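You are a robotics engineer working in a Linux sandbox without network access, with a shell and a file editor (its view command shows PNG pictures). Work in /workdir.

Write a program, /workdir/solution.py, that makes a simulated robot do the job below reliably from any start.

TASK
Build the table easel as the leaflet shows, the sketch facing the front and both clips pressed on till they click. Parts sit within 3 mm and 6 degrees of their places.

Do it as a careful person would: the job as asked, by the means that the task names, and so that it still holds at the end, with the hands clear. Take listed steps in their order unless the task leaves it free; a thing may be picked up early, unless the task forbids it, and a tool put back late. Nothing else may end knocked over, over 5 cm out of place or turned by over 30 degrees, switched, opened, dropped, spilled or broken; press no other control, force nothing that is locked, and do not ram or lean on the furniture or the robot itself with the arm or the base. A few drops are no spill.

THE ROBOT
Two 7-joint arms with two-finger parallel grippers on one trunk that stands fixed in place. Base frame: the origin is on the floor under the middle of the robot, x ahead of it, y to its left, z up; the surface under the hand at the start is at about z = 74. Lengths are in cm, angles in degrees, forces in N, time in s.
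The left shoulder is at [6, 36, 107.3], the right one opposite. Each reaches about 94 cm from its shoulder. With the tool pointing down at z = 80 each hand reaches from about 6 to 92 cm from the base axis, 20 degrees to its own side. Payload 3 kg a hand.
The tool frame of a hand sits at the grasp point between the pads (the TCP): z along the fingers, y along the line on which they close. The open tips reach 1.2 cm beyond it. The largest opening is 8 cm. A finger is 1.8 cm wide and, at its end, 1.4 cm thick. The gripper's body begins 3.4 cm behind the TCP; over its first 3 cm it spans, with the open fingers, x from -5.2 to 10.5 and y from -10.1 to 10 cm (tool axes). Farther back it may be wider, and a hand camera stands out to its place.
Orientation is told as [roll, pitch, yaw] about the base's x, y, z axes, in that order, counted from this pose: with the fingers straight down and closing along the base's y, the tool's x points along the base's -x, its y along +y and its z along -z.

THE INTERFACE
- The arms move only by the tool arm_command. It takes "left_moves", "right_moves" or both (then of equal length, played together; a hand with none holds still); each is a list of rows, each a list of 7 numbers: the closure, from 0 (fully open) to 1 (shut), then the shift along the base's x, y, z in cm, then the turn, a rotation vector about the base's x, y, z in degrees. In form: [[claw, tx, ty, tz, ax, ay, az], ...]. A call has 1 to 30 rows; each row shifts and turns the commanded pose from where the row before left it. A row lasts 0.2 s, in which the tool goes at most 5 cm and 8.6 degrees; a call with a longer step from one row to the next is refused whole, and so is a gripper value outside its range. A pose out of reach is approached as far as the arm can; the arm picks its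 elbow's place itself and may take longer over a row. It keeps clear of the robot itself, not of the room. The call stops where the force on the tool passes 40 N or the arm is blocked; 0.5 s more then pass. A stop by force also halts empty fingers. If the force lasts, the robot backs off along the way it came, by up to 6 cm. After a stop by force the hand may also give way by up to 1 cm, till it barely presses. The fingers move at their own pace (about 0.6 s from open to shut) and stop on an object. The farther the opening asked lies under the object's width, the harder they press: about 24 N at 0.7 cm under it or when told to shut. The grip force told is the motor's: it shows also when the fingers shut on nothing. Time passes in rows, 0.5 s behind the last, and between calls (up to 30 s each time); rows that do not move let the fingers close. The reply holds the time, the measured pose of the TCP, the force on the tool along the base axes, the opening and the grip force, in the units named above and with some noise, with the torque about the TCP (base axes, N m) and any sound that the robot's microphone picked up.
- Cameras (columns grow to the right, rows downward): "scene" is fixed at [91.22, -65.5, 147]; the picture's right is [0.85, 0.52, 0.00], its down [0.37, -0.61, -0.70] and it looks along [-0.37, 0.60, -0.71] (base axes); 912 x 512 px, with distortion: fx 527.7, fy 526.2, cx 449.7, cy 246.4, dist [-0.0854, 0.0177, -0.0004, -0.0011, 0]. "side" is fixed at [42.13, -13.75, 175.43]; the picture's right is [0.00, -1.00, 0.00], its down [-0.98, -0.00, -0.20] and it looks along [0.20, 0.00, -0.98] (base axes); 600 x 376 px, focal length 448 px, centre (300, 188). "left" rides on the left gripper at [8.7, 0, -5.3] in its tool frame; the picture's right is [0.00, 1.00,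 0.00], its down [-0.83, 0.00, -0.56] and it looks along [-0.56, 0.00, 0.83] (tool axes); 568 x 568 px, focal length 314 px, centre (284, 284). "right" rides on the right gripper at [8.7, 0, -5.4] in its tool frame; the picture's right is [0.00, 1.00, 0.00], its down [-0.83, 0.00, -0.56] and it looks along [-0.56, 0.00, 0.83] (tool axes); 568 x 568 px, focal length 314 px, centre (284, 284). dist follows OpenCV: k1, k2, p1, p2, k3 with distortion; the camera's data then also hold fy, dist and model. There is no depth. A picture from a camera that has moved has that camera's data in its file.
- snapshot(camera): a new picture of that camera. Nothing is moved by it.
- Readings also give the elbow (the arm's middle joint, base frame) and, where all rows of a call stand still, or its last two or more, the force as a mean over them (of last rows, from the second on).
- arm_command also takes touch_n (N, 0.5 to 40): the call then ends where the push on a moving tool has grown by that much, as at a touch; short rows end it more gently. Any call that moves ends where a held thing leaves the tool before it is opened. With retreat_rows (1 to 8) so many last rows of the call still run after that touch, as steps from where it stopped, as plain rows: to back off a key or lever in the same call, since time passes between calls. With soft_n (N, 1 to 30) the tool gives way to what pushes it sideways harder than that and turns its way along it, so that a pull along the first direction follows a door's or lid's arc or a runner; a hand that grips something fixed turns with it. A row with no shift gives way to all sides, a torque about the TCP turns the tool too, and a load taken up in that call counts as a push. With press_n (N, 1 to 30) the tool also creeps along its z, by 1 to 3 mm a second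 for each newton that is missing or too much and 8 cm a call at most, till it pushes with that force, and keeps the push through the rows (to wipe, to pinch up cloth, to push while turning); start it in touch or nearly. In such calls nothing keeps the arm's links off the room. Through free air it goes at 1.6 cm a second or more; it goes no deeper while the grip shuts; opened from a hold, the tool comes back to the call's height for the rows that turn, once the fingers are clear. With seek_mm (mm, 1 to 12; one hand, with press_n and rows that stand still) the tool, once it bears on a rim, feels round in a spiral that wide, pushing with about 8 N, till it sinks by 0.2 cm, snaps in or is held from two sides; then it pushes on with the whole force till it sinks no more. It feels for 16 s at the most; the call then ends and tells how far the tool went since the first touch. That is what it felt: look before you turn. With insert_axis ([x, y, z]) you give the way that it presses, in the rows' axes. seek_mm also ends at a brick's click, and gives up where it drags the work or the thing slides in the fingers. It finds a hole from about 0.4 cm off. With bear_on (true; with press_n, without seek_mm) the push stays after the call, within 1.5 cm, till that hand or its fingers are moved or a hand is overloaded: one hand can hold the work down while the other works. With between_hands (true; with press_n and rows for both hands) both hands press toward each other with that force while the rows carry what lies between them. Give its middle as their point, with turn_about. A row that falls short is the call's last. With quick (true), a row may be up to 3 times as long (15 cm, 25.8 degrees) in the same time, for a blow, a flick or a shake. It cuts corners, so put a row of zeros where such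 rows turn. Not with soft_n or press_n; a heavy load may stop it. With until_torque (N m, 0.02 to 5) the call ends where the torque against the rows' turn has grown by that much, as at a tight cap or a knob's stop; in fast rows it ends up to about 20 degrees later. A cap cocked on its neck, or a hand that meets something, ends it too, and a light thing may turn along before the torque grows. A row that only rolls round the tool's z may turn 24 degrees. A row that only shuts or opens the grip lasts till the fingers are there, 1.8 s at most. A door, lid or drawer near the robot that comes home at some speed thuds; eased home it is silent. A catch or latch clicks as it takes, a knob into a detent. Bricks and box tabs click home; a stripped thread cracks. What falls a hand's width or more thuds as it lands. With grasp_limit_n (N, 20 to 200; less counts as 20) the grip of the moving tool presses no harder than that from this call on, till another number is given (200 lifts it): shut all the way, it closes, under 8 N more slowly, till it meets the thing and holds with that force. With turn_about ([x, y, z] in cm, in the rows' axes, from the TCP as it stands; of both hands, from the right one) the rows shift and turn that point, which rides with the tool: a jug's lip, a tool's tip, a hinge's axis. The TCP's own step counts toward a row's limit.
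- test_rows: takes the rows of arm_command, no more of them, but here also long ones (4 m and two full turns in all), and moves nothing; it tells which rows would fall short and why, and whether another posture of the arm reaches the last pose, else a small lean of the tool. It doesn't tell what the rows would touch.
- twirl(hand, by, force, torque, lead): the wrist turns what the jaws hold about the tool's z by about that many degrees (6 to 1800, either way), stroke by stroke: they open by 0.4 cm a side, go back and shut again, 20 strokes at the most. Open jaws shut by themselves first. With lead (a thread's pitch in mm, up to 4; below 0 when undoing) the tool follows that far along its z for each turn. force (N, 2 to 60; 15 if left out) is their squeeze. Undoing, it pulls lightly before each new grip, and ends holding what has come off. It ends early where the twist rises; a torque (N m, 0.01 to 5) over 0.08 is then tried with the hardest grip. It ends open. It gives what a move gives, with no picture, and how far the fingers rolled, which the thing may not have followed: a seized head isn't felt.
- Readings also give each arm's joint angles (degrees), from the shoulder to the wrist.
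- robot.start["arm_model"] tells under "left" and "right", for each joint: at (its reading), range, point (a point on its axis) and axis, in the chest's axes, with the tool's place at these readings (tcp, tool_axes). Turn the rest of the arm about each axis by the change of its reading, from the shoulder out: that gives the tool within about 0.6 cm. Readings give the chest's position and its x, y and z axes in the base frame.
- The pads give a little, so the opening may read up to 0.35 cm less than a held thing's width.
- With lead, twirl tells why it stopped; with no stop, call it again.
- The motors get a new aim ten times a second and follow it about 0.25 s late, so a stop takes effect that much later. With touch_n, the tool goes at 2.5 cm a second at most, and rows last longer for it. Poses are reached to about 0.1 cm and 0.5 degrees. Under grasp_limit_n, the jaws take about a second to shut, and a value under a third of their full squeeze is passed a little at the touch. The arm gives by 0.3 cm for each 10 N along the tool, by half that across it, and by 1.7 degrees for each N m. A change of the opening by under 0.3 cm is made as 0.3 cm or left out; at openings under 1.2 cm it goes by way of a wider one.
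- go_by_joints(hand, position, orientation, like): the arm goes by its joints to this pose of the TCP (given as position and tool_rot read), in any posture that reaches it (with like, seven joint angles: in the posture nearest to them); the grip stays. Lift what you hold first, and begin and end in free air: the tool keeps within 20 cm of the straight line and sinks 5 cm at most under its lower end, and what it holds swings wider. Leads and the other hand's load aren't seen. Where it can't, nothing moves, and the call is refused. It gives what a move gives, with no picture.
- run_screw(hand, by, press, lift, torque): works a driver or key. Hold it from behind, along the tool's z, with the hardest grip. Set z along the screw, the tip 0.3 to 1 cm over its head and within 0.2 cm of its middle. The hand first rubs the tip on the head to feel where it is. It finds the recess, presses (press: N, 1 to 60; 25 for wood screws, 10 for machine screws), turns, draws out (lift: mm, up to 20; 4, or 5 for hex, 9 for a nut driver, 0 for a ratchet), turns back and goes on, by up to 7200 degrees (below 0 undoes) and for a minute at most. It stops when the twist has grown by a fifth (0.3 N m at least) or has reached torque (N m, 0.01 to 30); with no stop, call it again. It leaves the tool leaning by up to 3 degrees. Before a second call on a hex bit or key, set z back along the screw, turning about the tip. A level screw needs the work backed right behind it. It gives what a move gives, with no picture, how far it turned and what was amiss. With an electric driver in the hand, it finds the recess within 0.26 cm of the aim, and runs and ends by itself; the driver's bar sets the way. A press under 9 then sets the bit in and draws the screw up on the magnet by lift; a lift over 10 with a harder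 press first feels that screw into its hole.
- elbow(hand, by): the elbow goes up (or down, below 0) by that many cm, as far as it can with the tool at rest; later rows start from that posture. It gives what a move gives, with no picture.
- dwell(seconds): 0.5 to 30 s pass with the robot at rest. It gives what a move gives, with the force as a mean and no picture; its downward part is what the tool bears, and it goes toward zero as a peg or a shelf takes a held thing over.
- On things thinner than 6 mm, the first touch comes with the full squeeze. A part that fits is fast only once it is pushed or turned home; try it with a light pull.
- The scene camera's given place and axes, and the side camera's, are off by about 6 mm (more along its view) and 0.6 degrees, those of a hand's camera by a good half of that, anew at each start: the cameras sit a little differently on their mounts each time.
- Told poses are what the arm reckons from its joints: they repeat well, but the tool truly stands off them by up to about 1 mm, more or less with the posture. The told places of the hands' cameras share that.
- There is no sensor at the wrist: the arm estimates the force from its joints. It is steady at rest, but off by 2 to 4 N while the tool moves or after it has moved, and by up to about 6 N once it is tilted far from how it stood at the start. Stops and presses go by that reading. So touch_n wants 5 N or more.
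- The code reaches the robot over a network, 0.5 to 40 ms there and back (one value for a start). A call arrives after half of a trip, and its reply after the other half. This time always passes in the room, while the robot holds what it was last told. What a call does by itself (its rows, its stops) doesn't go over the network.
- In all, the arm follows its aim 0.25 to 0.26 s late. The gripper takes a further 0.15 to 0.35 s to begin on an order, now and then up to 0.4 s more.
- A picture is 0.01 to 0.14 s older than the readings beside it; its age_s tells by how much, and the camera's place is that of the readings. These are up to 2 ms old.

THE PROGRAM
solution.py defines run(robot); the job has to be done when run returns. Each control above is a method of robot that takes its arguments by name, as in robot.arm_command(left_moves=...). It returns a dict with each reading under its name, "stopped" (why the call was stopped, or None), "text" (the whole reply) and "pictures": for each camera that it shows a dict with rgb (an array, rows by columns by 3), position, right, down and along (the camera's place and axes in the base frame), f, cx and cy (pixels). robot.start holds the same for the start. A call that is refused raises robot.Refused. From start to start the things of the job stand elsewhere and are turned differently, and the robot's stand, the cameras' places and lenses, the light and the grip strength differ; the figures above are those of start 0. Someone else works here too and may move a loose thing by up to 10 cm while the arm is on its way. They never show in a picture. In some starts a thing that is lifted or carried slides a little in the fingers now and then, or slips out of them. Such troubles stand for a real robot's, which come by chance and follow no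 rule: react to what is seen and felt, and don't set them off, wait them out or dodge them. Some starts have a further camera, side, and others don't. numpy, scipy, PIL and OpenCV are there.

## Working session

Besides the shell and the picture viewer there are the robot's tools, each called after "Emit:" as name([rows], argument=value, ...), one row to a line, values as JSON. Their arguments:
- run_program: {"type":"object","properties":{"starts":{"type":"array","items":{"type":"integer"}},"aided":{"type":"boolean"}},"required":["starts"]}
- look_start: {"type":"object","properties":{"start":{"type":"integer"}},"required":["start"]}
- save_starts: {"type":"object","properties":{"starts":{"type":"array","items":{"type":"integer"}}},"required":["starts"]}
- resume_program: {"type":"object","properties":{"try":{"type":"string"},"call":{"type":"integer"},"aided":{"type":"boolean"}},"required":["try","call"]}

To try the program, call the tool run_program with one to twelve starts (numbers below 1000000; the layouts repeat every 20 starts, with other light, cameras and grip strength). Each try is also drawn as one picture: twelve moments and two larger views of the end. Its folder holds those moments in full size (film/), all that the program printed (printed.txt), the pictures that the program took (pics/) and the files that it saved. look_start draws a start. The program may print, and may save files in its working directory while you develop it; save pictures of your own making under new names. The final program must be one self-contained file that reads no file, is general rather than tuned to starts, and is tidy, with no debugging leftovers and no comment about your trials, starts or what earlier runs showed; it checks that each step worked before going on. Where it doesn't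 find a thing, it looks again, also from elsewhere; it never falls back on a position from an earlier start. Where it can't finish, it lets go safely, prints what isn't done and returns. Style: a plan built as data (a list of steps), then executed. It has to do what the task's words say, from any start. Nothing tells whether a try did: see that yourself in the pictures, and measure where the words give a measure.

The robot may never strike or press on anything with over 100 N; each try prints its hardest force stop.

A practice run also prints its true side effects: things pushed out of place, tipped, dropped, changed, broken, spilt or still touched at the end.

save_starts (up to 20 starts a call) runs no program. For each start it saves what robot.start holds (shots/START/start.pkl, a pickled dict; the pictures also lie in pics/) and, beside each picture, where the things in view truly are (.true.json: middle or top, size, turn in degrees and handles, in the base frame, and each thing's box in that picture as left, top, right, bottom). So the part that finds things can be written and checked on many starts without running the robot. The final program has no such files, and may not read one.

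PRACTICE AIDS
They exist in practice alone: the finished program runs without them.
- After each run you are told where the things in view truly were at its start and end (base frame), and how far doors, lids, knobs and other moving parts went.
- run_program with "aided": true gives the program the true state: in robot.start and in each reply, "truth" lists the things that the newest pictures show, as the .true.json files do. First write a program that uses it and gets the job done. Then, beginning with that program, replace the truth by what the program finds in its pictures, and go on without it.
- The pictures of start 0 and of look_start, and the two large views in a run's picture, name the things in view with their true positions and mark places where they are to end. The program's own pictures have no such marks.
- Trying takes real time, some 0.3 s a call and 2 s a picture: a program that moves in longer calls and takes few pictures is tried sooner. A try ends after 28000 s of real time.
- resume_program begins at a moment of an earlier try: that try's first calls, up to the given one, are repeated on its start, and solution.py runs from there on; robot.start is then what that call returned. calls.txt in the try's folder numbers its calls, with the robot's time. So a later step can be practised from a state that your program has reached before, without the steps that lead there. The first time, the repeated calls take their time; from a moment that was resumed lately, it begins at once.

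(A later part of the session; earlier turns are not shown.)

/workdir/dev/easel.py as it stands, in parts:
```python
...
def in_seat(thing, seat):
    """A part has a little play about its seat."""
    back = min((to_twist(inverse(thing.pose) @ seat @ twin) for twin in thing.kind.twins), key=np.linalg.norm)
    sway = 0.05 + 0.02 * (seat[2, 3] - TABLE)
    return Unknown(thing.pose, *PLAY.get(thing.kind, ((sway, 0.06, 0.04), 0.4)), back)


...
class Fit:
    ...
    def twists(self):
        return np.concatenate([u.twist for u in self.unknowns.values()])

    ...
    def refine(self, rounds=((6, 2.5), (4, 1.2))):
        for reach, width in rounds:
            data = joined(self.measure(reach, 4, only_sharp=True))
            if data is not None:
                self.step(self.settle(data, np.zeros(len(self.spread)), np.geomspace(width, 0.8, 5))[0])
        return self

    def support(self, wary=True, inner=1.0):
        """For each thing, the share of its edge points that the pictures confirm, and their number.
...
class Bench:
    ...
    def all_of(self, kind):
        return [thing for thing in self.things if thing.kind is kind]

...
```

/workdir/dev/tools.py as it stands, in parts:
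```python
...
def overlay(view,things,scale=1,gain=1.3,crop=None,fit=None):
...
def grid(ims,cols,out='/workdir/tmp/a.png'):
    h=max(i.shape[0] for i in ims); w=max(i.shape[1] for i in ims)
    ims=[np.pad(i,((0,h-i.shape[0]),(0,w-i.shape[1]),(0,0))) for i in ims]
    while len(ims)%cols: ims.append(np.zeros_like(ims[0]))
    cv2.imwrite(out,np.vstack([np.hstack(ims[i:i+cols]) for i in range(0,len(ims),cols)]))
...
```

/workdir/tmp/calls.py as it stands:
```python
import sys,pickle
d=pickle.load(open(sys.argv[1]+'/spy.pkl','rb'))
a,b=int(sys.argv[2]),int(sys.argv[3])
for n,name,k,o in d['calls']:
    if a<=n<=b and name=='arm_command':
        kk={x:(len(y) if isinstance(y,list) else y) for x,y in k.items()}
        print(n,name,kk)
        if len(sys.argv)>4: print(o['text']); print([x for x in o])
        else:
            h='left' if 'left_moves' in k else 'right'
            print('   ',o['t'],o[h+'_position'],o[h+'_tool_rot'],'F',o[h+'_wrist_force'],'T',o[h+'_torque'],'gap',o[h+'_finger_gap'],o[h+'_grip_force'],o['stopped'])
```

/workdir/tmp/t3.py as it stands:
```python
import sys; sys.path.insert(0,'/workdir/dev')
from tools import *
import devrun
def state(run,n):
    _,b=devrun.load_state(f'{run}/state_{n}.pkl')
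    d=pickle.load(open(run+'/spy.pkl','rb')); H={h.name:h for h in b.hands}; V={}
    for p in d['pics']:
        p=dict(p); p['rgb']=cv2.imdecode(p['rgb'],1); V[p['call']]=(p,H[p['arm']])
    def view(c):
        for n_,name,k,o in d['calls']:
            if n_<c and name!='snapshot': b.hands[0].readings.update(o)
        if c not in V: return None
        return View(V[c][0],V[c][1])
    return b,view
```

```bash
cd /workdir && cat src/b_parts.py src/d_fit.py
```

```text
# ---------------------------------------------------------------------------- the kit

class Kind:
    """A sort of part. Its origin is under its middle; x runs to the easel's right, y to its back."""

    def __init__(self, name, colour, blocks, symmetry=1, sheet=None, rounding=0.04):
        self.name, self.colour, self.solid, self.rounding = name, colour, Solid(blocks), rounding
        self.edges, self.juts = self.solid.creases()
        self.skin, self.skin_normals = self.solid.skin(0.5)
        self.papered = np.zeros(len(self.skin), bool)
        if sheet is not None:
            self.edges = np.vstack([self.edges, sheet[[(0, 1), (1, 5), (5, 4), (4, 0)]]])
            self.juts = np.vstack([self.juts, np.zeros((4, 3))])
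            self.papered = Solid([sheet]).distance(self.skin) < 0
        self.outline = self.solid.outline(0.5)
        self.twins = [pose(axes=turn(Z, 360 * i / symmetry)) for i in range(symmetry)]

    def inset(self, edges, normals):
        """How far from the sharp edges the rounded ones appear, along these normals to the lines of sight."""
        jut = np.sqrt(2) * (self.juts[edges] * normals).sum(1)
        return self.rounding * np.where(np.abs(jut) > 1, np.sign(jut) - jut, -0.3 * jut)


THICK = around(0, 0.9)
BASE = Kind("base", "red wood", carved(around(0, 24), around(0, 15), 2.0, [
    (around(-8.5, 1.0), around(0, 12.1), 0.8),
    (around(3.5, 1.0), around(0, 12.1), 0.8),
    (around(9.2, 3.7), around(3.0, 3.7), 0.8)]), rounding=0.1)
SIDE = Kind("side", "pale wood", [
    block(THICK, (-6, -5.5), (0, 4.3)),
    block(THICK, (-5.5, 3.6), (0, 3.6)),
    taper(THICK, (-2.35, 3.6), (3.6, 13.6), top_y=(0.4, 3.6)),
    taper(THICK, (0.4, 1.7), (13.6, 15), top_y=(0.785, 1.7)),
    block(THICK, (2.7, 3.6), (13.6, 15)),
    block(THICK, (3.6, 4.3), (0, 4.6)),
    block(THICK, (4.3, 5.3), (0, 3.2)),
    block(THICK, (5.3, 6), (0, 4.6))])
RAIL = Kind("rail", "pale wood", flipped(carved(around(0, 16), THICK, 2.8, [
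    (around(x, 1.02), THICK, 1.4) for x in (-6, 6)]), 2.8), symmetry=2)
LEDGE = Kind("ledge", "red wood", flipped(carved(around(0, 19), around(0, 2.9), 1.6, [
    (around(x, 1.06), around(0, 2.9), 1.0) for x in (-6, 6)]), 1.6)
    + [b + (0, 0, 1.6) for b in carved(around(0, 19), (-1.45, 0.55), 0.7, [
        (around(0, 18.05), (-1.1, 0.2), 0.0)])])
BOARD = Kind("board", "brown wood", carved(around(0, 19), around(0, 0.6), 15.5, [
    (around(x, 3.2), around(0, 0.6), 15.0) for x in (-5.5, 5.5)]),
    sheet=block(around(0, 17.1), (-0.33, -0.29), (1.5, 14.45)), rounding=0.02)
CLIP = Kind("clip", "red", flipped(carved(around(0, 3), around(0, 1.3), 2.6, [
    (around(0, 3), around(0, 0.7), 1.2)]), 2.6), symmetry=2, rounding=0.12)
CUP = Kind("cup", "blue", carved(around(0, 3.6), around(0, 3.6), 6.0, [
    (around(0, 3.1), around(0, 3.1), 0.3)]), symmetry=4)
RACK = Kind("rack", "dark wood", carved(around(0, 17), around(0, 25), 1.8, [
    *((around(x, 1.04), around(5, 12.2), 0.6) for x in (-4, 4)),
    *((around(0, 16.2), around(y, 1.04), 0.8) for y in (-5, -10))]))
HOLDER = Kind("holder", "dark wood", carved(around(0, 20), around(0, 12), 2.0, [
    (around(0, 19.2), around(4, 0.74), 0.5)]) + [block(around(0, 14), around(-3.2, 0.6), (2, 4))])

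# What the stands are made to hold, and where.
STORED = {
    RACK: [(SIDE, pose((x, 5, 0.6))) for x in (-4, 4)] + [(RAIL, pose((0, y, 0.8))) for y in (-5, -10)],
    HOLDER: [(BOARD, pose((0, 4, 0.5)))] + [(CLIP, pose((x, -3.2, 2.6))) for x in (-4, 4)],
}


# ---------------------------------------------------------------------------- fitting edges

EDGE_ERROR = 0.012
TRUST = 2.0
# The shifts and turns that some parts are free to make in their seats. The others sway with the sides.
PLAY = {SIDE: ((0.05, 0.06, 0.04), (0.4, 2.0, 0.4)), BOARD: ((0.3, 0.2, 0.05), (1.0, 0.4, 0.4)),
        CLIP: ((0.3, 0.1, 0.06), 1.0)}


class Unknown:
    """A small motion of something about a frame, with the value and the spread expected of it."""

    def __init__(self, frame, shift, degrees, expected=np.zeros(6), start=np.zeros(6)):
        self.frame, self.expected, self.twist = frame, expected, start
        self.spread = np.r_[np.broadcast_to(shift, 3), np.radians(np.broadcast_to(degrees, 3))]

    def motion(self):
        return self.frame @ from_twist(self.twist) @ inverse(self.frame)

    def plausible(self):
        return (np.abs(self.twist - self.expected) < 3.5 * self.spread).all()


def at_rest(thing, shift, degrees):
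    """A part may have slid and turned on what it stands on; a thin one may lean in its slot."""
    if np.abs(thing.pose[2, :3]).max() < 0.985:
        return loose(thing, shift, degrees)
    if thing.pose[2, 2] < 0.5:
        return Unknown(pose(thing.middle()), (shift, shift, 0.05), (0.3, 0.3, degrees))
    leaning = np.where(thing.kind.solid.high[1::-1] < 0.7, min(degrees, 2), 0.12)
    return Unknown(thing.pose, (shift, shift, 0.04), (*leaning, degrees))


def in_fingers(thing, shift, degrees, start=np.zeros(6)):
    """A part may slide along the pads and turn about their middle, but it stays flat against them."""
    pads, rock = pose(0.3 * Z), thing.grip.rock
    flat = to_twist(inverse(thing.frame @ thing.grip.tool @ pads) @ pads) * (0, 1, 0, 1, 0, 1)
    return Unknown(pads, (shift, 0.1, shift), (rock, degrees, rock), flat + start, start)


def in_seat(thing, seat):
    """A part has a little play about its seat."""
    back = min((to_twist(inverse(thing.pose) @ seat @ twin) for twin in thing.kind.twins), key=np.linalg.norm)
    sway = 0.05 + 0.02 * (seat[2, 3] - TABLE)
    return Unknown(thing.pose, *PLAY.get(thing.kind, ((sway, 0.06, 0.04), 0.4)), back)


def loose(thing, shift, degrees):
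    return Unknown(pose(thing.middle(), thing.pose[:3, :3]), shift, degrees)


# For every point: how the unknowns move it, the offsets and strengths of the picture's edges near it, the
# pixels in a centimetre, the edge that it lies on, the direction in the part along which it measures,
# whether it lies within the part's outline, and whether it blurs together with another edge.
EdgePoints = namedtuple("EdgePoints", "slopes offsets strengths scale edges ways inner blurred")


def joined(rows):
    return EdgePoints(*map(np.concatenate, zip(*(points for _, points in rows)))) if rows else None


class Fit:
    """Moves things, and if asked the cameras, till their edges lie on those of the pictures.

    `unknowns` maps each thing, hand (for its camera's mount) or view (for the arm's error in
    that picture) to an Unknown. Things that ride on another one name it in `carried`.
    """

    def __init__(self, views, unknowns, scene, carried=None):
        self.views, self.unknowns, self.carried = views, unknowns, carried or {}
        self.things = [key for key in unknowns if isinstance(key, Thing)]
        self.things += [thing for thing in self.carried if thing not in unknowns]
        self.scene = list(dict.fromkeys(self.things + list(scene)))
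        self.columns = {key: slice(6 * i, 6 * i + 6) for i, key in enumerate(unknowns)}
        self.spread = np.concatenate([u.spread for u in unknowns.values()] + [[]])

    def motion(self, key):
        return self.unknowns[key].motion() if key in self.unknowns else np.eye(4)

    def frames(self, view):
        """The tool's frame and the world's, as this view's camera has them."""
        tool = inverse(self.motion(view.hand) @ view.hand.mount)
        return tool, tool @ inverse(view.tool @ self.motion(view))

    def parent(self, thing, view):
        """The frame in which a thing's pose is kept, as this view's camera has it."""
        tool, world = self.frames(view)
        if thing.hand:
            return tool if thing.hand is view.hand else world @ view.partner_tool
        return world @ self.motion(self.carried.get(thing))

    def seen_pose(self, thing, view):
        return self.parent(thing, view) @ self.motion(thing) @ thing.frame

    def slopes(self, thing, view, points, pull):
        """How each unknown moves the picture of these points along `pull`."""
        tool, world = self.frames(view)
        movers = [(thing, self.parent(thing, view), 1), (view.hand, tool, -1)]
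        if thing.hand is not view.hand:
            movers += [(view, tool, -1), (self.carried.get(thing), world, 1)]
        slopes = np.zeros((len(points), len(self.spread)))
        for key, parent, sign in movers:
            if key in self.unknowns:
                frame = parent @ self.unknowns[key].frame
                arm = points - apply(frame, self.unknowns[key].twist[:3])
                slopes[:, self.columns[key]] = sign * np.c_[pull @ frame[:3, :3],
                                                            np.cross(arm, pull) @ frame[:3, :3]]
        return slopes

    def hiders(self, view):
        tool, world = self.frames(view)
        return [(thing.kind.solid, self.seen_pose(thing, view)) for thing in self.scene] + [
            (PALM, tool), (view.fingers, tool), (GRIPPER, world @ view.partner_tool),
            (view.partner_fingers, world @ view.partner_tool)]

    def visible(self, view, points):
        """Which of these points, given in the camera's frame, are in the picture and not hidden."""
        keep = (points[:, 2] > 2) & view.contains(view.project(points))
        keep[keep] = first_hit(self.hiders(view), points[keep]) > 0.997
        return keep

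    def samples(self, view, thing, spacing):
        """Visible points on a thing's edges: place, pixel, edge normal in the picture, edge number."""
        ends = apply(self.seen_pose(thing, view), thing.kind.edges)
        numbers = np.flatnonzero(ends[:, :, 2].max(1) > 2)
        ends = ends[numbers]
        lengths = np.linalg.norm(np.diff(view.project(ends), axis=1)[:, 0], axis=1)
        counts = np.clip((lengths - 2) / spacing, 0, 60).round().astype(int)
        edge = np.repeat(np.arange(len(ends)), counts)
        part = (np.arange(len(edge)) - np.repeat(counts.cumsum() - counts, counts) + 1) / (counts[edge] + 1)
        way = ends[edge, 1] - ends[edge, 0]
        points = ends[edge, 0] + part[:, None] * way
        pixels = view.project(points)
        along = unit(view.project(points + 1e-3 * way) - pixels)
        keep = self.visible(view, points)
        return points[keep], pixels[keep], along[keep] @ [[0, 1], [-1, 0]], numbers[edge[keep]]

    def measure(self, reach, spacing, only_sharp=False):
        """The edge points of each thing in each picture."""
        rows = []
        for view in self.views:
            for thing in self.things:
                points, pixels, normals, edges = self.samples(view, thing, spacing)
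                blurred = too_near(pixels, normals)
                keep = ~(blurred & only_sharp)
                points, pixels, normals, edges = points[keep], pixels[keep], normals[keep], edges[keep]
                if len(points) < 3:
                    continue
                pull = np.c_[normals, -(normals * points[:, :2]).sum(1) / points[:, 2]] * view.f / points[:, 2:]
                frame = self.seen_pose(thing, view)
                inside = [np.isfinite(thing.kind.solid.hit(
                    inverse(frame)[:3, 3], view.rays(pixels + side * normals) @ frame[:3, :3])) for side in (-2, 2)]
                offsets, strengths = view.edges_near(pixels, normals, reach, thing.kind.colour, inside)
                scale, ways = np.linalg.norm(pull, axis=1), unit(pull) @ frame[:3, :3]
                offsets -= (scale * thing.kind.inset(edges, ways))[:, None]
                rows.append((thing, EdgePoints(self.slopes(thing, view, points, pull), offsets, strengths,
                                               scale, edges, ways, inside[0] & inside[1], blurred[keep])))
        return rows

    def twists(self):
        return np.concatenate([u.twist for u in self.unknowns.values()])

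    def step(self, change):
        for key, unknown in self.unknowns.items():
            unknown.twist = unknown.twist + change[self.columns[key]]

    def settle(self, data, change, widths):
        """Robust least squares from `change` on, each point drawn to its best edge nearby.

        The points of one edge may all be a little out together, as its look depends on the light.
        """
        slopes, offsets, strengths, scale, edges = data[:5]
        rows, firsts = np.arange(len(slopes)), np.flatnonzero(np.diff(edges, prepend=-1))
        twists = np.concatenate([u.twist - u.expected for u in self.unknowns.values()])
        for width in widths:
            misses = offsets - (slopes @ change)[:, None]
            weights = strengths * np.exp(-0.5 * (misses / width) ** 2)
            best = weights.argmax(1)
            weight = TRUST * weights[rows, best] / max(width, 1.0) ** 2
            both, bias = np.c_[slopes, offsets[rows, best]], EDGE_ERROR * scale
            common = np.add.reduceat(both * (weight * bias)[:, None], firsts)
            sums = (both.T * weight) @ both - (common.T / (1 + np.add.reduceat(weight * bias ** 2, firsts))) @ common
            normal = sums[:-1, :-1] + np.diag(self.spread ** -2)
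            change = np.linalg.solve(normal, sums[:-1, -1] - twists / self.spread ** 2)
        return change, weights[rows, best].sum() - 0.5 * (((twists + change) / self.spread) ** 2).sum()

    def search(self, reach):
        """Tries many motions within the expected spread and takes the best."""
        data = joined(self.measure(reach, 7))
        if data is None:
            return self
        slopes, offsets, strengths = data[:3]
        width = max(1.5, reach / 9)
        table = (strengths[:, :, None] * np.exp(
            -0.5 * ((offsets[:, :, None] - np.arange(-reach - 1, reach + 2)) / width) ** 2)).max(1)
        table[:, [0, -1]] = 0
        trials = np.random.default_rng(0).normal(size=(2500, len(self.spread))) * self.spread
        trials[0] = 0
        cells = np.clip(np.rint(trials @ slopes.T) + reach + 1, 0, 2 * reach + 2).astype(int)
        scores = table[np.arange(len(table)), cells].sum(1)
        seeds = trials[np.r_[0, np.argsort(-scores)[:14]]]
        widths = np.geomspace(1.5 * width, 1.1, 8)
        self.step(max((self.settle(data, seed, widths) for seed in seeds), key=lambda found: found[1])[0])
        return self

    def refine(self, rounds=((6, 2.5), (4, 1.2))):
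        for reach, width in rounds:
            data = joined(self.measure(reach, 4, only_sharp=True))
            if data is not None:
                self.step(self.settle(data, np.zeros(len(self.spread)), np.geomspace(width, 0.8, 5))[0])
        return self

    def support(self, wary=True, inner=1.0):
        """For each thing, the share of its edge points that the pictures confirm, and their number.

        If wary, the edges across each axis count on their own too: a bar's long edges can't outvote its ends.
        `inner` is how much it counts that an edge between two faces of the thing doesn't show.
        """
        rows, result = self.measure(4, 4), dict.fromkeys(self.things, (0.0, 0))
        for thing in self.things:
            data = joined([row for row in rows if row[0] is thing])
            if data is not None:
                near = np.abs(data.offsets) < np.where(data.blurred, 1.8, 1.2)[:, None]
                found = (data.strengths * near).max(1) > 0.25
                weights = data.ways ** 2 * (np.where(data.inner & ~found, inner, 1) / (1 + data.blurred))[:, None]
                overall = found @ weights.sum(1) / weights.sum()
                by_axis = (found @ weights + 6 * overall) / (weights.sum(0) + 6)
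                result[thing] = min(overall, by_axis.min() + 0.2 if wary else 1), (1 - data.blurred / 2).sum()
        return result

    def colouring(self, thing):
        """How well the pictures show a thing's own colours on its faces, from 0 to 1."""
        kind, total, weight = thing.kind, 0.0, 1e-9
        for view in self.views:
            frame = self.seen_pose(thing, view)
            points = apply(frame, kind.skin)
            area = -(kind.skin_normals @ frame[:3, :3].T * unit(points)).sum(1) / (points ** 2).sum(1)
            keep = np.flatnonzero(area > 0)
            keep = keep[self.visible(view, points[keep])]
            if len(keep):
                own, paper = (sample(view.likeness(colour), view.project(points[keep])[None])[0]
                              for colour in (kind.colour, "paper"))
                total += np.where(kind.papered[keep], paper, own) @ area[keep]
                weight += area[keep].sum()
        return total / weight

    def open_above(self, cup):
        """Whether a standing cup's top looks darker than its walls. Edges hardly tell its mouth from its bottom."""
        walls, darker = CUP.skin[np.abs(CUP.skin[:, :2]).max(1) > 1.79], 0.0
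        top = np.array(list(itertools.product((-0.8, 0, 0.8), (-0.8, 0, 0.8), [3 + 3.02 * np.sign(cup.pose[2, 2])])))
        for view in self.views:
            frame = self.seen_pose(cup, view)
            seen = [points[self.visible(view, points)] for points in (apply(frame, walls), apply(frame, top))]
            if min(map(len, seen)) > 3 and abs(frame[:3, 2] @ unit(frame[:3, 3])) < 0.94:
                wall, end = (sample(view.shades, view.project(points)[None])[0, :, 2].mean() for points in seen)
                darker += wall - end
        return darker >= 0

    def quality(self, thing):
        share, count = self.support()[thing]
        return share * count / (count + 4) * self.colouring(thing)

    def commit(self):
        for thing in self.things:
            thing.frame = rigid(self.motion(self.carried.get(thing)) @ self.motion(thing) @ thing.frame)
        for key, unknown in self.unknowns.items():
            if isinstance(key, View):
                key.tool = key.tool @ unknown.motion()
            elif not isinstance(key, Thing):
                key.mount = unknown.motion() @ key.mount
            unknown.twist = np.zeros(6)
        return self


def too_near(pixels, normals, apart=3.5):
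    """Which points have another, parallel edge so near that the two blur together."""
    blurred = np.zeros(len(pixels), bool)
    if len(pixels):
        i, j = cKDTree(pixels).query_pairs(apart + 1.5, output_type="ndarray").T
        across = np.abs(((pixels[i] - pixels[j]) * normals[i]).sum(1))
        pairs = (np.abs((normals[i] * normals[j]).sum(1)) > 0.9) & (across > 0.7) & (across < apart)
        blurred[i[pairs]] = blurred[j[pairs]] = True
    return blurred
```

```bash
cd /workdir && for r in runs/04[3-9]_start*; do [ -f $r/log.txt ] && awk -v r=$r '/====/{s=$4} /released/{ if (s=="board") print r, $0}' $r/log.txt; done | sed 's/runs\///' | head -70
```

```text
045_start78 358 478s released 0.91 [-0.03 -0.15 -0.05 -0.56 0.33 -0.21]
047_start82 306 380s released 0.98 [0.01 -0.07 -0.07 -0.13 -0.15 -0.15]
047_start83 327 430s released 0.98 [0.08 -0.03 -0.07 -0.18 0.07 -0.43]
047_start84 292 351s released 0.9 [0.03 0.01 -0.02 0.41 -0.06 -0.15]
047_start85 308 395s released 0.92 [0.02 0 0 0.04 0.2 -0.09]
047_start86 344 425s released 0.94 [0 0.01 -0.05 0.03 -0.01 0.01]
047_start87 289 374s released 0.88 [0 -0.16 -0.02 -0.29 -0.08 0.28]
047_start88 303 381s released 0.73 [-0.02 -0.02 -0.02 0.15 -0.1 0.14]
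047_start89 303 367s released 0.85 [0.01 -0.09 -0.06 0.08 0.23 -0.31]
047_start91 575 702s released 0.93 [0.06 0.03 -0.1 0 0.03 -0.38]
047_start92 301 358s released 0.97 [-0.03 -0.05 -0.05 0.24 -0.06 0.12]
047_start93 511 650s released 0.96 [0.13 -0.05 -0.04 0.01 -0.24 0.06]
048_start103 347 469s released 0.97 [-0.03 0.02 -0.07 0.23 0.09 -0.51]
048_start105 290 375s released 0.92 [0.03 -0.12 -0.05 -0.49 -0.02 0.06]
048_start110 307 413s released 0.96 [0.04 -0.04 -0.03 0.26 0.18 0.55]
048_start111 310 381s released 0.95 [-0.01 0.08 -0.08 0.22 0.02 -0.4]
048_start94 325 380s released 0.92 [0.07 -0.12 -0.05 -0.02 0.29 -0.64]
048_start95 290 398s released 0.9 [0.03 0.35 -0.05 1.43 -0.09 0.07]
048_start96 550 651s released 0.96 [0.02 -0.07 -0.08 -0.13 0.05 -0.2]
048_start97 339 393s released 0.96 [0.01 0.02 -0.07 0.23 -0.09 -0.03]
049_start100 376 475s released 0.92 [-0.01 0.02 -0.05 0.22 -0.04 -0.1]
049_start101 298 362s released 0.94 [-0.01 0.17 -0.01 0.71 0.1 0.05]
049_start116 304 380s released 0.94 [-0.03 -0.02 -0.03 -0.02 0.01 -0.18]
049_start123 401 558s released 0.96 [-0.03 -0.07 -0.09 -0.42 0.06 -0.37]
049_start130 321 422s released 0.93 [-0.36 0.01 -0.35 0.76 0.43 -0.09]
049_start143 495 705s released 0.96 [-0.01 0 -0.06 -0.15 -0.01 -0.14]
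049_start98 288 343s released 0.98 [-0.04 0.06 -0.09 0.19 0.08 -0.06]
049_start99 338 450s released 0.97 [0.06 0.28 -0.12 1.08 -0.04 -0.21]
```

```bash
cd /workdir && awk '/==== board/{p=1} /==== cup/{p=0} p' runs/049_start130/log.txt | grep -v ' measure ' | cut -c1-200 | head -70; tail -3 runs/049_start130/log.txt
```

```text
281 370s ==== board
281 370s way board put in left [0 0 13.3] 0.6 19.41 [52.86 8.77 79.57] None
286 378s relocate board 0.93 0.87 260 [-0.04 0.11 0.05] [0.33 0.04 -0.03]
289 381s relocate board 0.84 0.96 250 [0.04 -0.01 0.01] [0.03 0.01 0.04]
291 384s gripped 0.59 44.4 [-3.2 0.3 1.1]
297 393s at [9.1] [[-0.14 -2.87]] 0.01
301 404s watcher [-13.86 -21.31 17.57] 45.48
303 404s at [9.19] [[-0.05 -2.84]] 0.01
307 408s at [1.49] [[-0.06 -0.37]] -0.02
307 408s rim 0.7 0 [0 0]
310 413s down -0.35 False [0.4] [[0.06 -0.17]] [0.5 -0.7 -0.2]
312 413s at [0.38] [[0.08 -0.18]] -0.01
314 416s home 0 [-0.03] [[-0.05 0.03]] [-0.3 0.7 3.6] 0
316 416s refit board 0.65 (0.78 549) [0.19 -0.03 -0.15] [0.24 0.07 0.24]
316 416s at [0.15] [[-0.38 -0.06]] -0.02
321 422s refit board 0.47 (0.93 627.5) [-0.01 0.08 -0.47] [-0.44 0.25 -0.08]
321 422s released 0.93 [-0.36 0.01 -0.35 0.76 0.43 -0.09]
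321 422s PRINT Looking again, because the part is not in its seat.
321 422s TROUBLE the part is not in its seat
361 483s seeking board 4 False 0.79
361 483s reconsider board 0.79 0.79
361 483s   seated left side [-0.04 0.04 -0.01 -0.05 0.06 0.05]
361 483s   seated right side [-0.01 -0.05 0 -0.16 -0.11 0.05]
361 483s   seated low rail [-0.01 -0.02 -0.02 0.18 -0.11 -0.24]
361 483s   seated top rail [-0.01 -0.02 -0.01 -0.17 -0.11 -0.43]
361 483s   seated ledge [-0.07 -0.02 -0.03 0.22 -0.09 -0.05]
361 483s   seated board [-0.36 0.07 -0.27 -0.18 0.34 -0.35]
361 483s ==== right clip
361 483s way right clip put in right [0 0 2] 1.3 20.2 [46.88 11.93 92.08] None
366 497s relocate clip 0.98 1 76 [-0.05 0.08 0.02] [0.77 0.02 -0.98]
369 500s relocate clip 0.97 0.79 96 [-0.06 -0.02 0.03] [0.27 0.01 -0.17]
371 503s gripped 1.25 44.8 [0.2 -0.6 -0.3]
376 508s at [6.38] [[-0.11 -1.05]] 0
379 516s watcher [3.15 -26.88 1.13] 27.59
381 516s at [6.44] [[-0.19 -1.05]] 0
385 520s at [2.46] [[0 -0.02]] 0
385 520s rim 1.48 0 [0 0]
388 525s down -0.35 False [1.1] [[-0.02 0.04]] [-0.4 -0.9 1.2]
390 525s at [1.13] [[-0.01 0.04]] 0
390 525s rim 0.5 0 [0 0]
393 529s down -0.35 False [0.21] [[0.03 -0.03]] [0.1 -2.5 1.7]
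395 529s at [0.23] [[0 -0.03]] 0
397 532s home 0 [0.15] [[0.05 -0.06]] [-2.8 -3 8.1] 0
398 535s heard snap
398 535s pressed 18 True [0.03] [[0.11 -0.15]] [-5 -3.3 16.9]
401 536s at [0.1] [[0.01 -0.03]] 0
401 536s centre -0.11 0.03
404 538s at [0.1] [[0 -0.02]] 0
404 538s centre -0.02 0.11
409 543s released 0.92 [0.01 -0.04 0.03 0.2 0.15 0.47]
409 543s ==== left clip
409 543s way left clip put in right [0 0 2] 1.3 24.48 [51.04 2.12 92.36] None
414 553s relocate clip 0.98 1 53 [-0.06 0.03 0.01] [0.49 0.02 0.66]
417 556s relocate clip 0.98 0.79 96 [-0.02 -0.02 0.03] [-0.43 0.01 0.04]
419 558s gripped 1.25 44.6 [-1 -0.9 -0.1]
424 566s at [6.76] [[-0.02 -1.01]] 0
428 576s watcher [3.16 -26.87 1.8] 59.96
430 576s refit clip 0.88 (0.97 107.5) [0.1 0 -0.07] [0.13 0.32 0.07]
430 576s at [6.81] [[0.03 -1.03]] 0
434 580s at [2.35] [[0.02 -0.03]] 0
434 580s rim 1.48 0 [0 0]
437 585s down -0.35 False [1.16] [[0.01 -0.06]] [0.9 -3 -1.5]
439 585s at [1.1] [[-0.02 -0.05]] 0
439 585s rim 0.5 0 [0 0]
442 589s down -0.35 False [0.15] [[0.01 -0.05]] [0.4 -4.2 0.4]
444 589s at [0.21] [[0.05 -0.01]] 0
446 592s home 0 [0.22] [[0.02 -0.09]] [-1.1 -3.4 1.3] 0
447 595s heard snap
447 595s pressed 18 True [0.02] [[0.01 -0.31]] [-6.8 -4.8 17.7]
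450 596s at [0.07] [[0.01 -0.25]] 0
531 708s PRINT The easel is built.
531 708s TRUE les [-0.04 -0.09 0.01] ris [-0.04 -0.1 0] lor [-0.02 -0.1 0.01] tor [-0.06 -0.11 0] lel [-0.15 -0.13 -0.05] bob [-0.05 -0.16 -0.04] lec [-0.04 -0.02 -0.03] ric [-0.02 -0.03 -0.04] cuc [-0.04 -0.02 -0.01]
531 708s real 1118.23
```

```bash
cd /workdir && cat tmp/u3.py; sed -n 1,60p dev/tools.py; python3 tmp/calls.py runs/049_start130 312 322 | cut -c1-220
```

```text
import sys; sys.path.insert(0,'/workdir/dev')
from tools import *
ims=[]
class V: pass
for a in sys.argv[2:]:
    r,cs=a.split(':'); d=pickle.load(open('runs/'+r+'/spy.pkl','rb'))
    for p in d['pics']:
        if p['call'] in map(int,cs.split(',')):
            v=V(); v.rgb=cv2.imdecode(p['rgb'],1); im=overlay(v,[],float(sys.argv[1])).copy(); cv2.putText(im,str(p['call']),(4,16),0,.6,(0,255,255),2); ims.append(im)
grid(ims,min(len(ims),max(1,int(1300/ims[0].shape[1]))))
import sys,pickle; sys.path.insert(0,'/workdir/dev')
from easel import *
import easel
class FakeHand:
    def __init__(s,n):
        s.name=n; s.told_mount=pose((8.66,0,-5.37 if n=='left' else -5.41),np.c_[Y,unit(np.array([-.8268,0,-.5625])),unit(np.array([-.5625,0,.8268]))]); s.mount=s.told_mount.copy()
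KINDS={'easel base':BASE,'easel side':SIDE,'cross rail':RAIL,'pencil ledge':LEDGE,'drawing board':BOARD,'stump cup':CUP,'board clip':CLIP,'slotted rack':RACK,'board holder':HOLDER}
def truth_things(tr):
    out=[]
    for t in tr:
        if t['name'] in KINDS:
            k=KINDS[t['name']]; R=turn(Z,t['yaw'])@turn(X,t['tilt'])
            out.append(Thing(k,pose(np.array(t['centre'])-R@k.solid.middle,R)))
    return out
def overlay(view,things,scale=1,gain=1.3,crop=None,fit=None):
    im=np.clip(255*(view.rgb/255.)**(1/gain),0,255).astype(np.uint8)[:,:,::-1]
    im=cv2.resize(im,None,fx=scale,fy=scale,interpolation=cv2.INTER_CUBIC)
    f=fit or Fit([view],{t:loose(t,1,1) for t in things},things) if things else None
    for t in things:
        pts,px,n,e=f.samples(view,t,3.5)
        for p in px:
            q=((p+.5)*scale-.5).round().astype(int); im[q[1],q[0]]=(255,255,0)
            if scale>=2: im[q[1]:q[1]+2,q[0]:q[0]+2]=(255,255,0)
    if crop is not None: im=im[int(crop[1]*scale):int(crop[3]*scale),int(crop[0]*scale):int(crop[2]*scale)]
    return cv2.rotate(im,cv2.ROTATE_180)
def grid(ims,cols,out='/workdir/tmp/a.png'):
    h=max(i.shape[0] for i in ims); w=max(i.shape[1] for i in ims)
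    ims=[np.pad(i,((0,h-i.shape[0]),(0,w-i.shape[1]),(0,0))) for i in ims]
    while len(ims)%cols: ims.append(np.zeros_like(ims[0]))
    cv2.imwrite(out,np.vstack([np.hstack(ims[i:i+cols]) for i in range(0,len(ims),cols)]))
def tw(T): t=to_twist(T); return np.r_[t[:3],np.degrees(t[3:])].round(3)
def yaw_of(T): return round(float(np.degrees(np.arctan2(T[1,0],T[0,0]))),2)
np.set_printoptions(suppress=True,linewidth=200)
def load_spy(path):
    d=pickle.load(open(path+'/spy.pkl','rb')); H={n:FakeHand(n) for n in('left','right')}
    for n in H:
        if len(d['start_pics'])>1: H[n].told_mount=inverse(reading_pose(d['start'],n))@camera_pose(d['start_pics'][n]); H[n].mount=H[n].told_mount.copy()
    V=[]
    for p in d['pics']:
        p=dict(p); p['rgb']=cv2.imdecode(p['rgb'],1); v=View(p,H[p['arm']],p['gap']); v.tag=p['tag']; v.truth=p['truth']; V.append(v)
    return d,H,V
def all_truth(s):
    import json,glob
    out={}
    for f in sorted(glob.glob(f'/workdir/shots/{s}/pics/*.true.json')):
        j=json.load(open(f)); j=j['things'] if isinstance(j,dict) and 'things' in j else j
        for t in j: out[(t['name'],tuple(t['centre']))]=t
    return list(out.values())
313 arm_command {'left_moves': 2, 'touch_n': 7}
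    415.0 [49.06, 7.17, 92.38] [-17.9, 0.1, 113.2] F [-0.4, 1.1, -1.5] T [-0.11, -0.08, -0.1] gap 0.59 44.4 None
314 arm_command {'left_moves': 5, 'touch_n': 9}
    416.5 [49.07, 7.13, 92.12] [-18.1, 0.0, 113.3] F [-0.3, 0.7, 3.6] T [0.08, 0.07, -0.06] gap 0.59 44.8 None
317 arm_command {'left_moves': 1}
    419.2 [49.07, 7.13, 92.12] [-18.2, 0.0, 113.2] F [0.8, 0.6, -0.1] T [0.0, 0.1, -0.09] gap 1.6 0.0 None
318 arm_command {'left_moves': 4}
    420.7 [48.33, 6.86, 94.33] [-18.2, 0.0, 113.2] F [-1.2, -0.3, 0.5] T [0.02, -0.13, 0.03] gap 1.6 0.1 None
319 arm_command {'left_moves': 3}
    421.9 [47.37, 6.4, 97.6] [-18.2, 0.1, 113.2] F [0.9, 2.0, 0.6] T [-0.08, 0.1, -0.02] gap 1.6 0.0 None
322 arm_command {'left_moves': 2}
    423.3 [47.38, 6.41, 97.59] [-18.2, 0.0, 113.2] F [0.8, 2.0, 0.5] T [-0.08, 0.09, -0.03] gap 1.6 0.1 None
```

```bash
cd /workdir && cat > tmp/q8.py <<'EOF'
import sys; sys.path.insert(0,'/workdir/tmp')
from t3 import *
b,view=state('runs/049_start130',361)
board=b.all_of(BOARD)[0]
vs=[view(320),view(321)]
ims=[overlay(v,[board],1.6) for v in vs]
seat=b.seat(PLAN[5]); est=board.frame.copy()
for name,fr in (('est',est),('seat',seat)):
    board.frame=fr
    for v in vs:
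        f=Fit([v],{board:in_seat(board,seat)},b.things); print(name,f.support(inner=.3)[board], f.refine().support(inner=.3)[board], f.twists().round(2))
board.frame=seat
ims+=[overlay(v,[board],1.6) for v in vs]
grid(ims,2)
EOF
python3 tmp/q8.py
```

```text
est (np.float64(0.6616649804037831), np.float64(300.0)) (np.float64(0.7323194689823793), np.float64(308.0)) [ 0.24  0.01  0.26  0.   -0.02  0.  ]
est (np.float64(0.4374455213946362), np.float64(329.5)) (np.float64(0.9315068493150683), np.float64(328.5)) [ 0.16 -0.04  0.14  0.01 -0.   -0.  ]
seat (np.float64(0.42142575817250894), np.float64(263.0)) (np.float64(0.9600000000000002), np.float64(300.0)) [ 0.02  0.09 -0.01  0.   -0.   -0.  ]
seat (np.float64(0.6954383430361399), np.float64(328.5)) (np.float64(0.9299847792998479), np.float64(328.5)) [-0.14  0.05 -0.09  0.01  0.   -0.  ]
```

View /workdir/tmp/a.png

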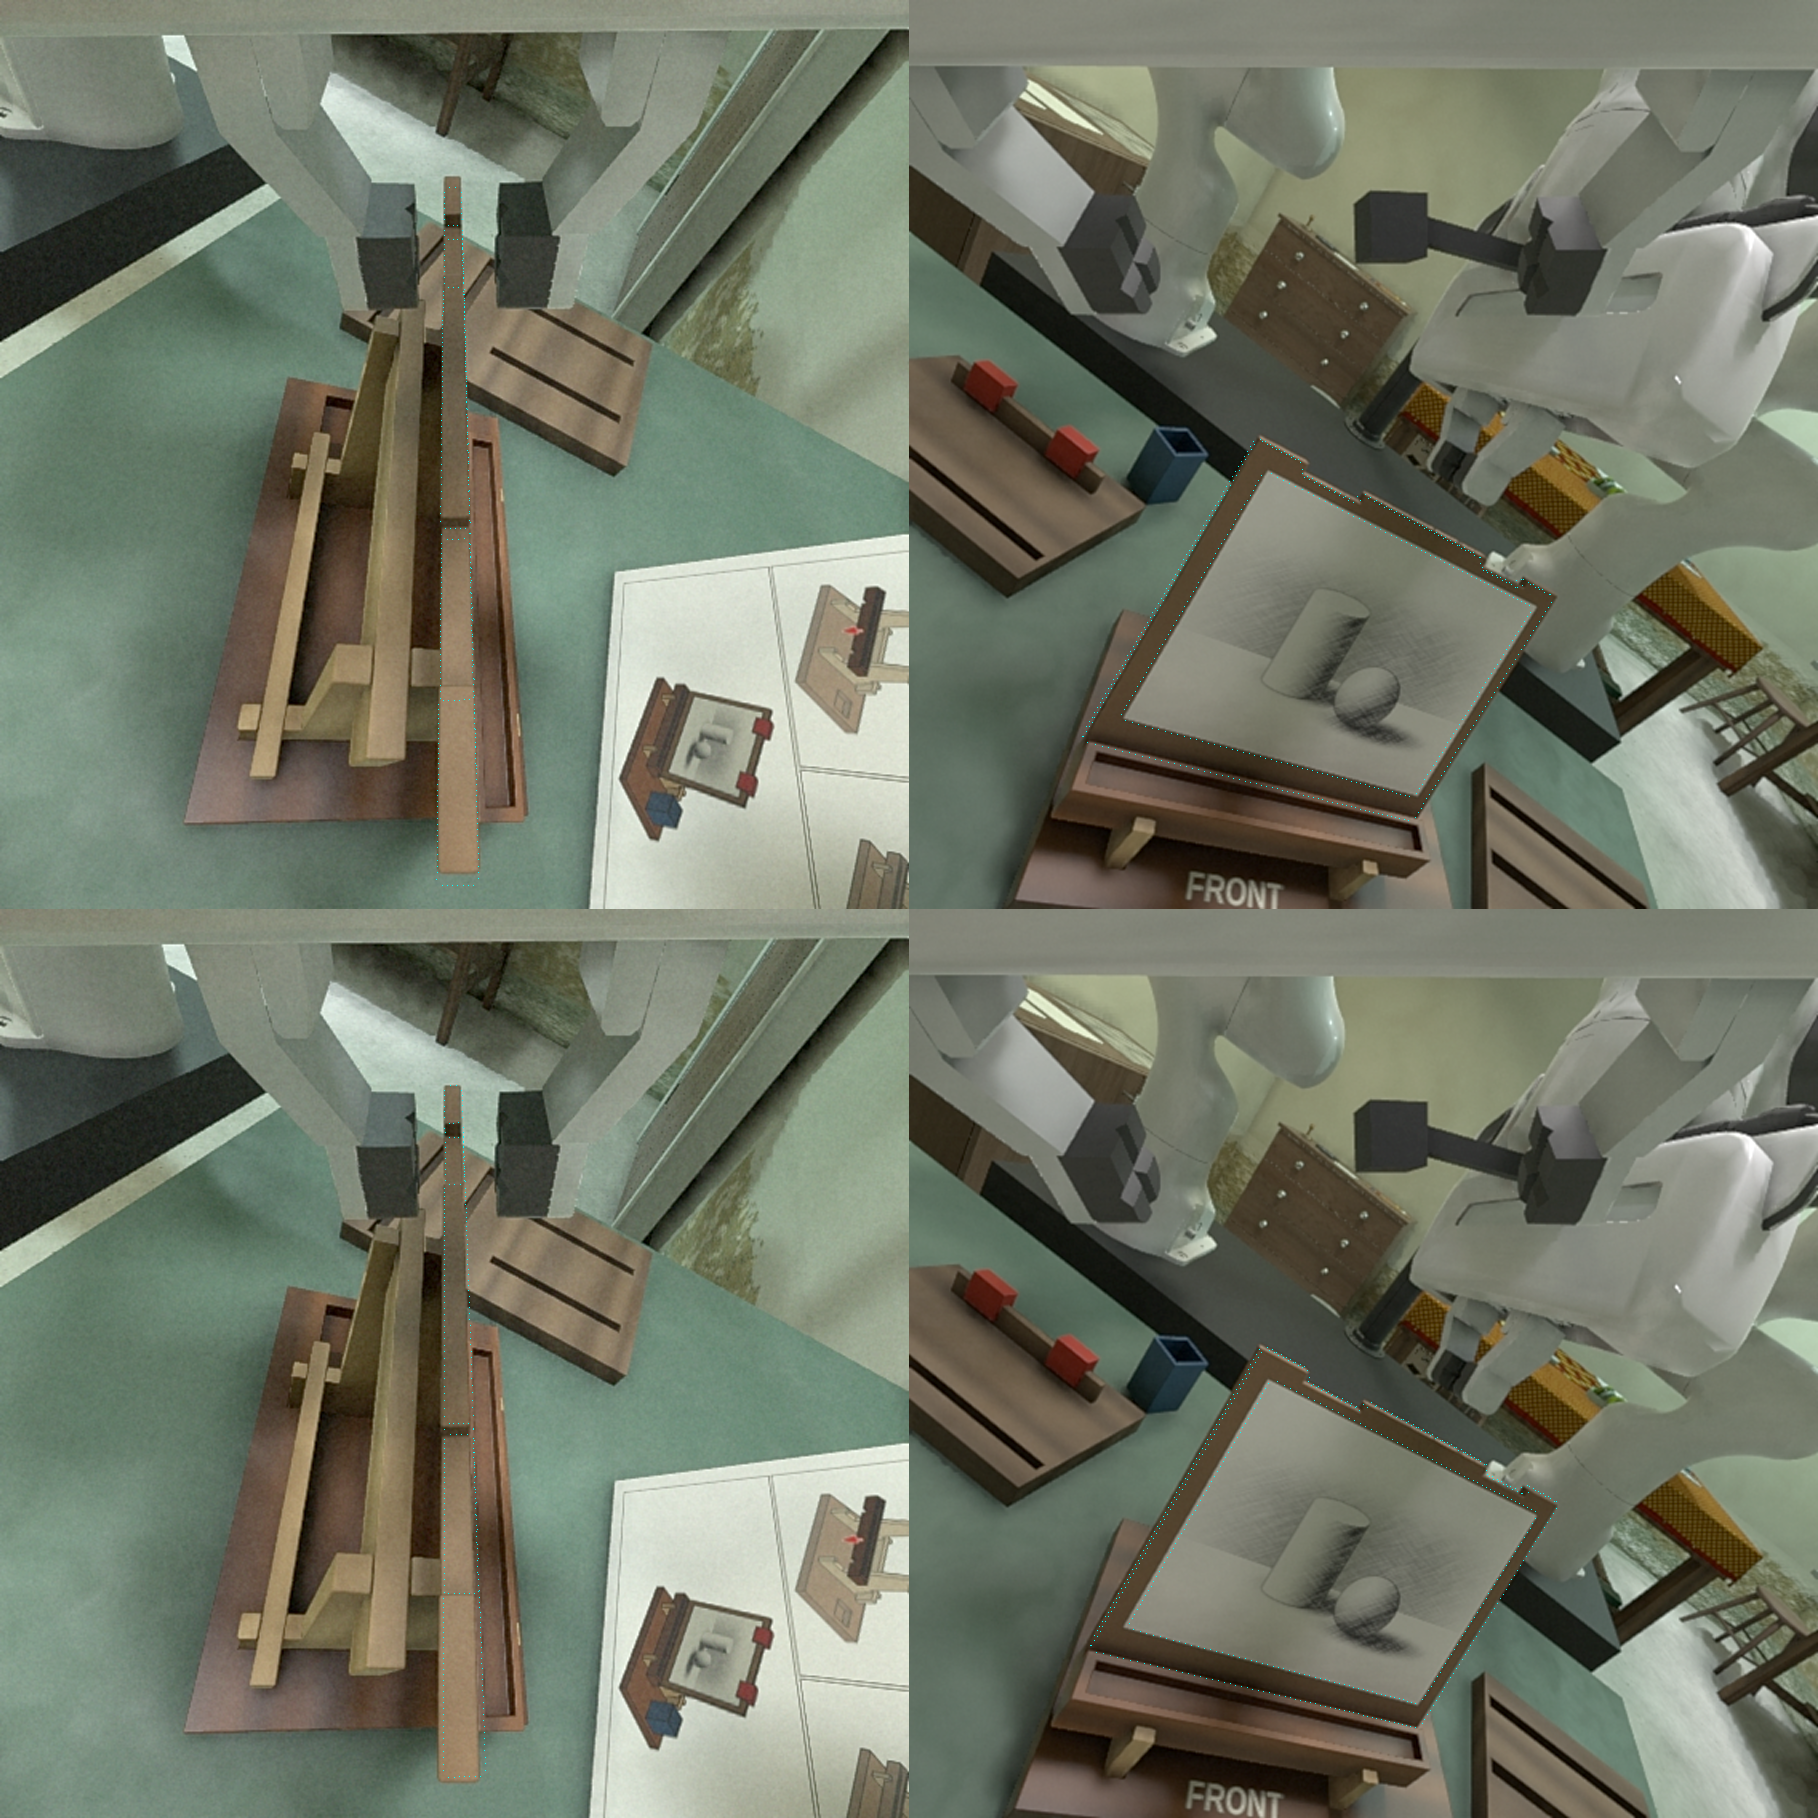

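```bash
cd /workdir && awk '$1>=297 && $1<=322' runs/049_start130/log.txt | cut -c1-200; python3 tmp/calls.py runs/049_start130 299 310 | cut -c1-200;  python3 - <<'EOF'
import pickle
d=pickle.load(open('/workdir/runs/049_start130/spy.pkl','rb'))
for n,name,k,o in d['calls']:
    if 299<=n<=322: print(n,name,o.get('right_position'),o.get('right_tool_rot'))
for p in d['pics']:
    if 299<=p['call']<=322: print(p['call'],p['arm'],p['position'],p.get('age_s'))
EOF
```

```text
297 393s measure si 0.95/78.0 si 0.99/79.5 ra 1.00/107.5 ra 0.97/134.0 le 0.87/201.5 ba 0.91/155.0
297 393s measure si 0.95/78.0 si 0.99/79.5 ra 1.00/107.5 ra 0.97/133.5 le 0.86/200.5 ba 0.92/156.0 bo 0.90/251.0
297 393s at [9.1] [[-0.14 -2.87]] 0.01
301 404s watcher [-13.86 -21.31 17.57] 45.48
303 404s measure si 0.89/157.5 si 0.85/151.5 ra 0.98/190.5 ra 0.94/134.0 le 0.84/611.0 ba 0.73/332.5 [-0.06 -0.03 0.16]
303 404s measure si 0.90/155.5 si 0.84/151.5 ra 0.99/190.5 ra 0.97/132.5 le 0.83/612.0 ba 0.74/332.5 bo 0.93/658.0 [-0.02 0 -0.04]
303 404s at [9.19] [[-0.05 -2.84]] 0.01
307 408s measure si 0.95/135.5 si 0.92/102.0 ra 0.90/134.5 ra 0.78/133.0 le 0.88/439.0 ba 0.76/329.5 [-0.08 0.09 0.07]
307 408s measure si 0.90/133.0 si 0.93/104.0 ra 0.91/134.0 ra 0.80/132.0 le 0.88/440.0 ba 0.73/297.5 bo 0.86/658.5 [0.08 -0.01 0.05]
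307 408s at [1.49] [[-0.06 -0.37]] -0.02
307 408s rim 0.7 0 [0 0]
310 413s down -0.35 False [0.4] [[0.06 -0.17]] [0.5 -0.7 -0.2]
312 413s measure si 0.95/138.0 si 0.92/77.0 ra 0.96/136.5 ra 0.81/113.5 le 0.95/449.0 ba 0.77/317.0 [-0.1 0.07 0.09]
312 413s measure si 0.92/139.0 si 0.94/78.0 ra 0.96/137.5 ra 0.80/112.0 le 0.95/449.0 ba 0.77/310.0 bo 0.89/609.5 [-0.01 0.02 0.02]
312 413s at [0.38] [[0.08 -0.18]] -0.01
314 416s home 0 [-0.03] [[-0.05 0.03]] [-0.3 0.7 3.6] 0
316 416s measure si 0.93/137.5 si 0.93/74.0 ra 0.92/136.0 ra 0.86/110.0 le 0.92/508.0 ba 0.77/304.0 [-0.07 0.31 -0.22]
316 416s refit board 0.65 (0.78 549) [0.19 -0.03 -0.15] [0.24 0.07 0.24]
316 416s measure si 0.94/137.5 si 0.89/75.0 ra 0.97/132.0 ra 0.86/108.5 le 0.92/448.5 ba 0.77/304.0 bo 0.79/546.5 [-0.04 0.03 0.05]
316 416s at [0.15] [[-0.38 -0.06]] -0.02
321 422s measure si 0.76/123.0 si 0.80/114.5 ra 0.99/113.0 ra 0.89/172.0 le 0.68/566.0 ba 0.75/336.0 [0.13 0.01 -0.03]
321 422s refit board 0.47 (0.93 627.5) [-0.01 0.08 -0.47] [-0.44 0.25 -0.08]
321 422s released 0.93 [-0.36 0.01 -0.35 0.76 0.43 -0.09]
321 422s PRINT Looking again, because the part is not in its seat.
321 422s TROUBLE the part is not in its seat
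299 arm_command {'right_moves': 30}
    401.2 [62.5, -7.65, 105.3] [-25.4, -30.7, -168.9] F [1.1, -2.5, -1.8] T [0.06, -0.03, -0.04] gap 8.0 0.1 None
300 arm_command {'right_moves': 5}
    402.8 [61.2, -0.99, 102.81] [-39.2, -24.5, -146.2] F [2.2, -3.7, -1.1] T [0.06, 0.12, -0.1] gap 8.0 0.1 None
301 arm_command {'right_moves': 1}
    403.5 [61.21, -1.0, 102.83] [-39.2, -24.5, -146.2] F [2.2, -3.7, -1.1] T [0.04, 0.12, -0.1] gap 8.0 0.1 None
304 arm_command {'left_moves': 3}
    405.4 [48.87, 7.15, 98.1] [-19.0, 0.1, 113.6] F [0.7, 1.4, -0.3] T [-0.09, 0.25, -0.08] gap 0.59 45.0 None
305 arm_command {'left_moves': 12, 'touch_n': 10}
    408.3 [48.89, 7.05, 93.59] [-18.6, 0.0, 113.3] F [0.7, 0.6, -0.9] T [0.12, 0.08, -0.08] gap 0.59 45.2 None
308 arm_command {'left_moves': 4, 'touch_n': 7}
    410.4 [49.02, 7.13, 93.35] [-18.6, 0.0, 113.2] F [0.8, 1.7, -0.2] T [-0.03, 0.06, -0.04] gap 0.59 44.5 None
309 arm_command {'left_moves': 4, 'touch_n': 7}
    411.8 [49.03, 7.12, 93.03] [-18.6, 0.0, 113.2] F [1.1, 1.4, -0.7] T [-0.01, 0.03, -0.12] gap 0.59 44.9 None
310 arm_command {'left_moves': 5, 'touch_n': 7}
    413.3 [49.05, 7.15, 92.51] [-18.5, -0.5, 113.2] F [0.5, -0.7, -0.2] T [0.15, 0.03, -0.12] gap 0.59 44.5 None
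299 arm_command [62.5, -7.65, 105.3] [-25.4, -30.7, -168.9]
300 arm_command [61.2, -0.99, 102.81] [-39.2, -24.5, -146.2]
301 arm_command [61.21, -1.0, 102.83] [-39.2, -24.5, -146.2]
302 snapshot None None
303 snapshot None None
304 arm_command [61.21, -1.01, 102.83] [-39.2, -24.5, -146.3]
305 arm_command [61.21, -1.02, 102.83] [-39.2, -24.5, -146.3]
306 snapshot None None
307 snapshot None None
308 arm_command [61.21, -1.01, 102.83] [-39.2, -24.5, -146.2]
309 arm_command [61.21, -1.01, 102.83] [-39.2, -24.5, -146.2]
310 arm_command [61.21, -1.01, 102.83] [-39.2, -24.5, -146.2]
311 snapshot None None
312 snapshot None None
313 arm_command [61.21, -1.02, 102.83] [-39.2, -24.5, -146.2]
314 arm_command [61.2, -1.01, 102.84] [-39.2, -24.5, -146.3]
315 snapshot None None
316 snapshot None None
317 arm_command [61.21, -1.01, 102.83] [-39.2, -24.5, -146.2]
318 arm_command [61.19, -1.0, 102.84] [-39.2, -24.5, -146.2]
319 arm_command [61.21, -1.01, 102.82] [-39.2, -24.5, -146.2]
320 snapshot None None
321 snapshot None None
322 arm_command [61.2, -1.01, 102.83] [-39.2, -24.5, -146.2]
302 left [ 50.64  -1.62 106.31] 0.028
303 right [ 70.99   1.51 103.09] 0.042
306 left [50.72 -1.55 98.7 ] 0.028
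307 right [ 70.99   1.49 103.09] 0.042
311 left [50.92 -1.52 97.55] 0.022
312 right [ 70.99   1.49 103.09] 0.045
315 left [50.94 -1.48 97.23] 0.017
316 right [ 70.98   1.49 103.1 ] 0.031
320 left [ 49.24  -2.19 102.74] 0.025
321 right [ 70.99   1.49 103.08] 0.029
```

```bash
cd /workdir && cat > tmp/q9.py <<'EOF'
import re,glob,numpy as np,collections
tot=0;outs=[]; diffs=[]
for f in sorted(glob.glob('runs/04[7-9]_start*/log.txt')):
    seq=[];step=None;last=None;acc=None
    def flush():
        global tot
        if len(seq)>2:
            A=np.array([v for _,v in seq]); med=np.median(A,0)
            for (n,v) in seq:
                tot+=1; diffs.append(np.linalg.norm(v-med))
                if np.linalg.norm(v-med)>0.2: outs.append((f[5:-8],step,n,v.round(2),med.round(2)))
    for l in open(f):
        w=l.split()
        if len(w)<3: continue
        if w[2] in('====','watcher'):
            flush(); seq=[]; last=None
            if w[2]=='====': step=' '.join(w[3:])
        if w[2]=='measure' and '[' in l:
            v=np.array(list(map(float,l[l.index('[')+1:l.index(']')].split())))
            if w[0]==last: seq[-1]=(last,seq[-1][1]+v)
            else: seq.append((w[0],v)); last=w[0]
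    flush()
print(tot,np.percentile(diffs,[50,90,99]))
for o in outs: print(*o)
EOF
python3 tmp/q9.py | cut -c1-120 | head -70
```

```text
1793 [0.03       0.0637965  0.14030304]
048_start110 cup 511 [ 0.01  0.   -0.02] [0.01 0.18 0.12]
048_start95 cup 507 [ 0.01  0.01 -0.01] [-0.12  0.18  0.11]
049_start130 board 316 [-0.11  0.34 -0.17] [-0.04  0.04  0.08]
049_start130 board 321 [ 0.13  0.01 -0.03] [-0.04  0.04  0.08]
049_start99 cup 536 [-0.03  0.02  0.01] [ 0.12  0.15 -0.03]
```

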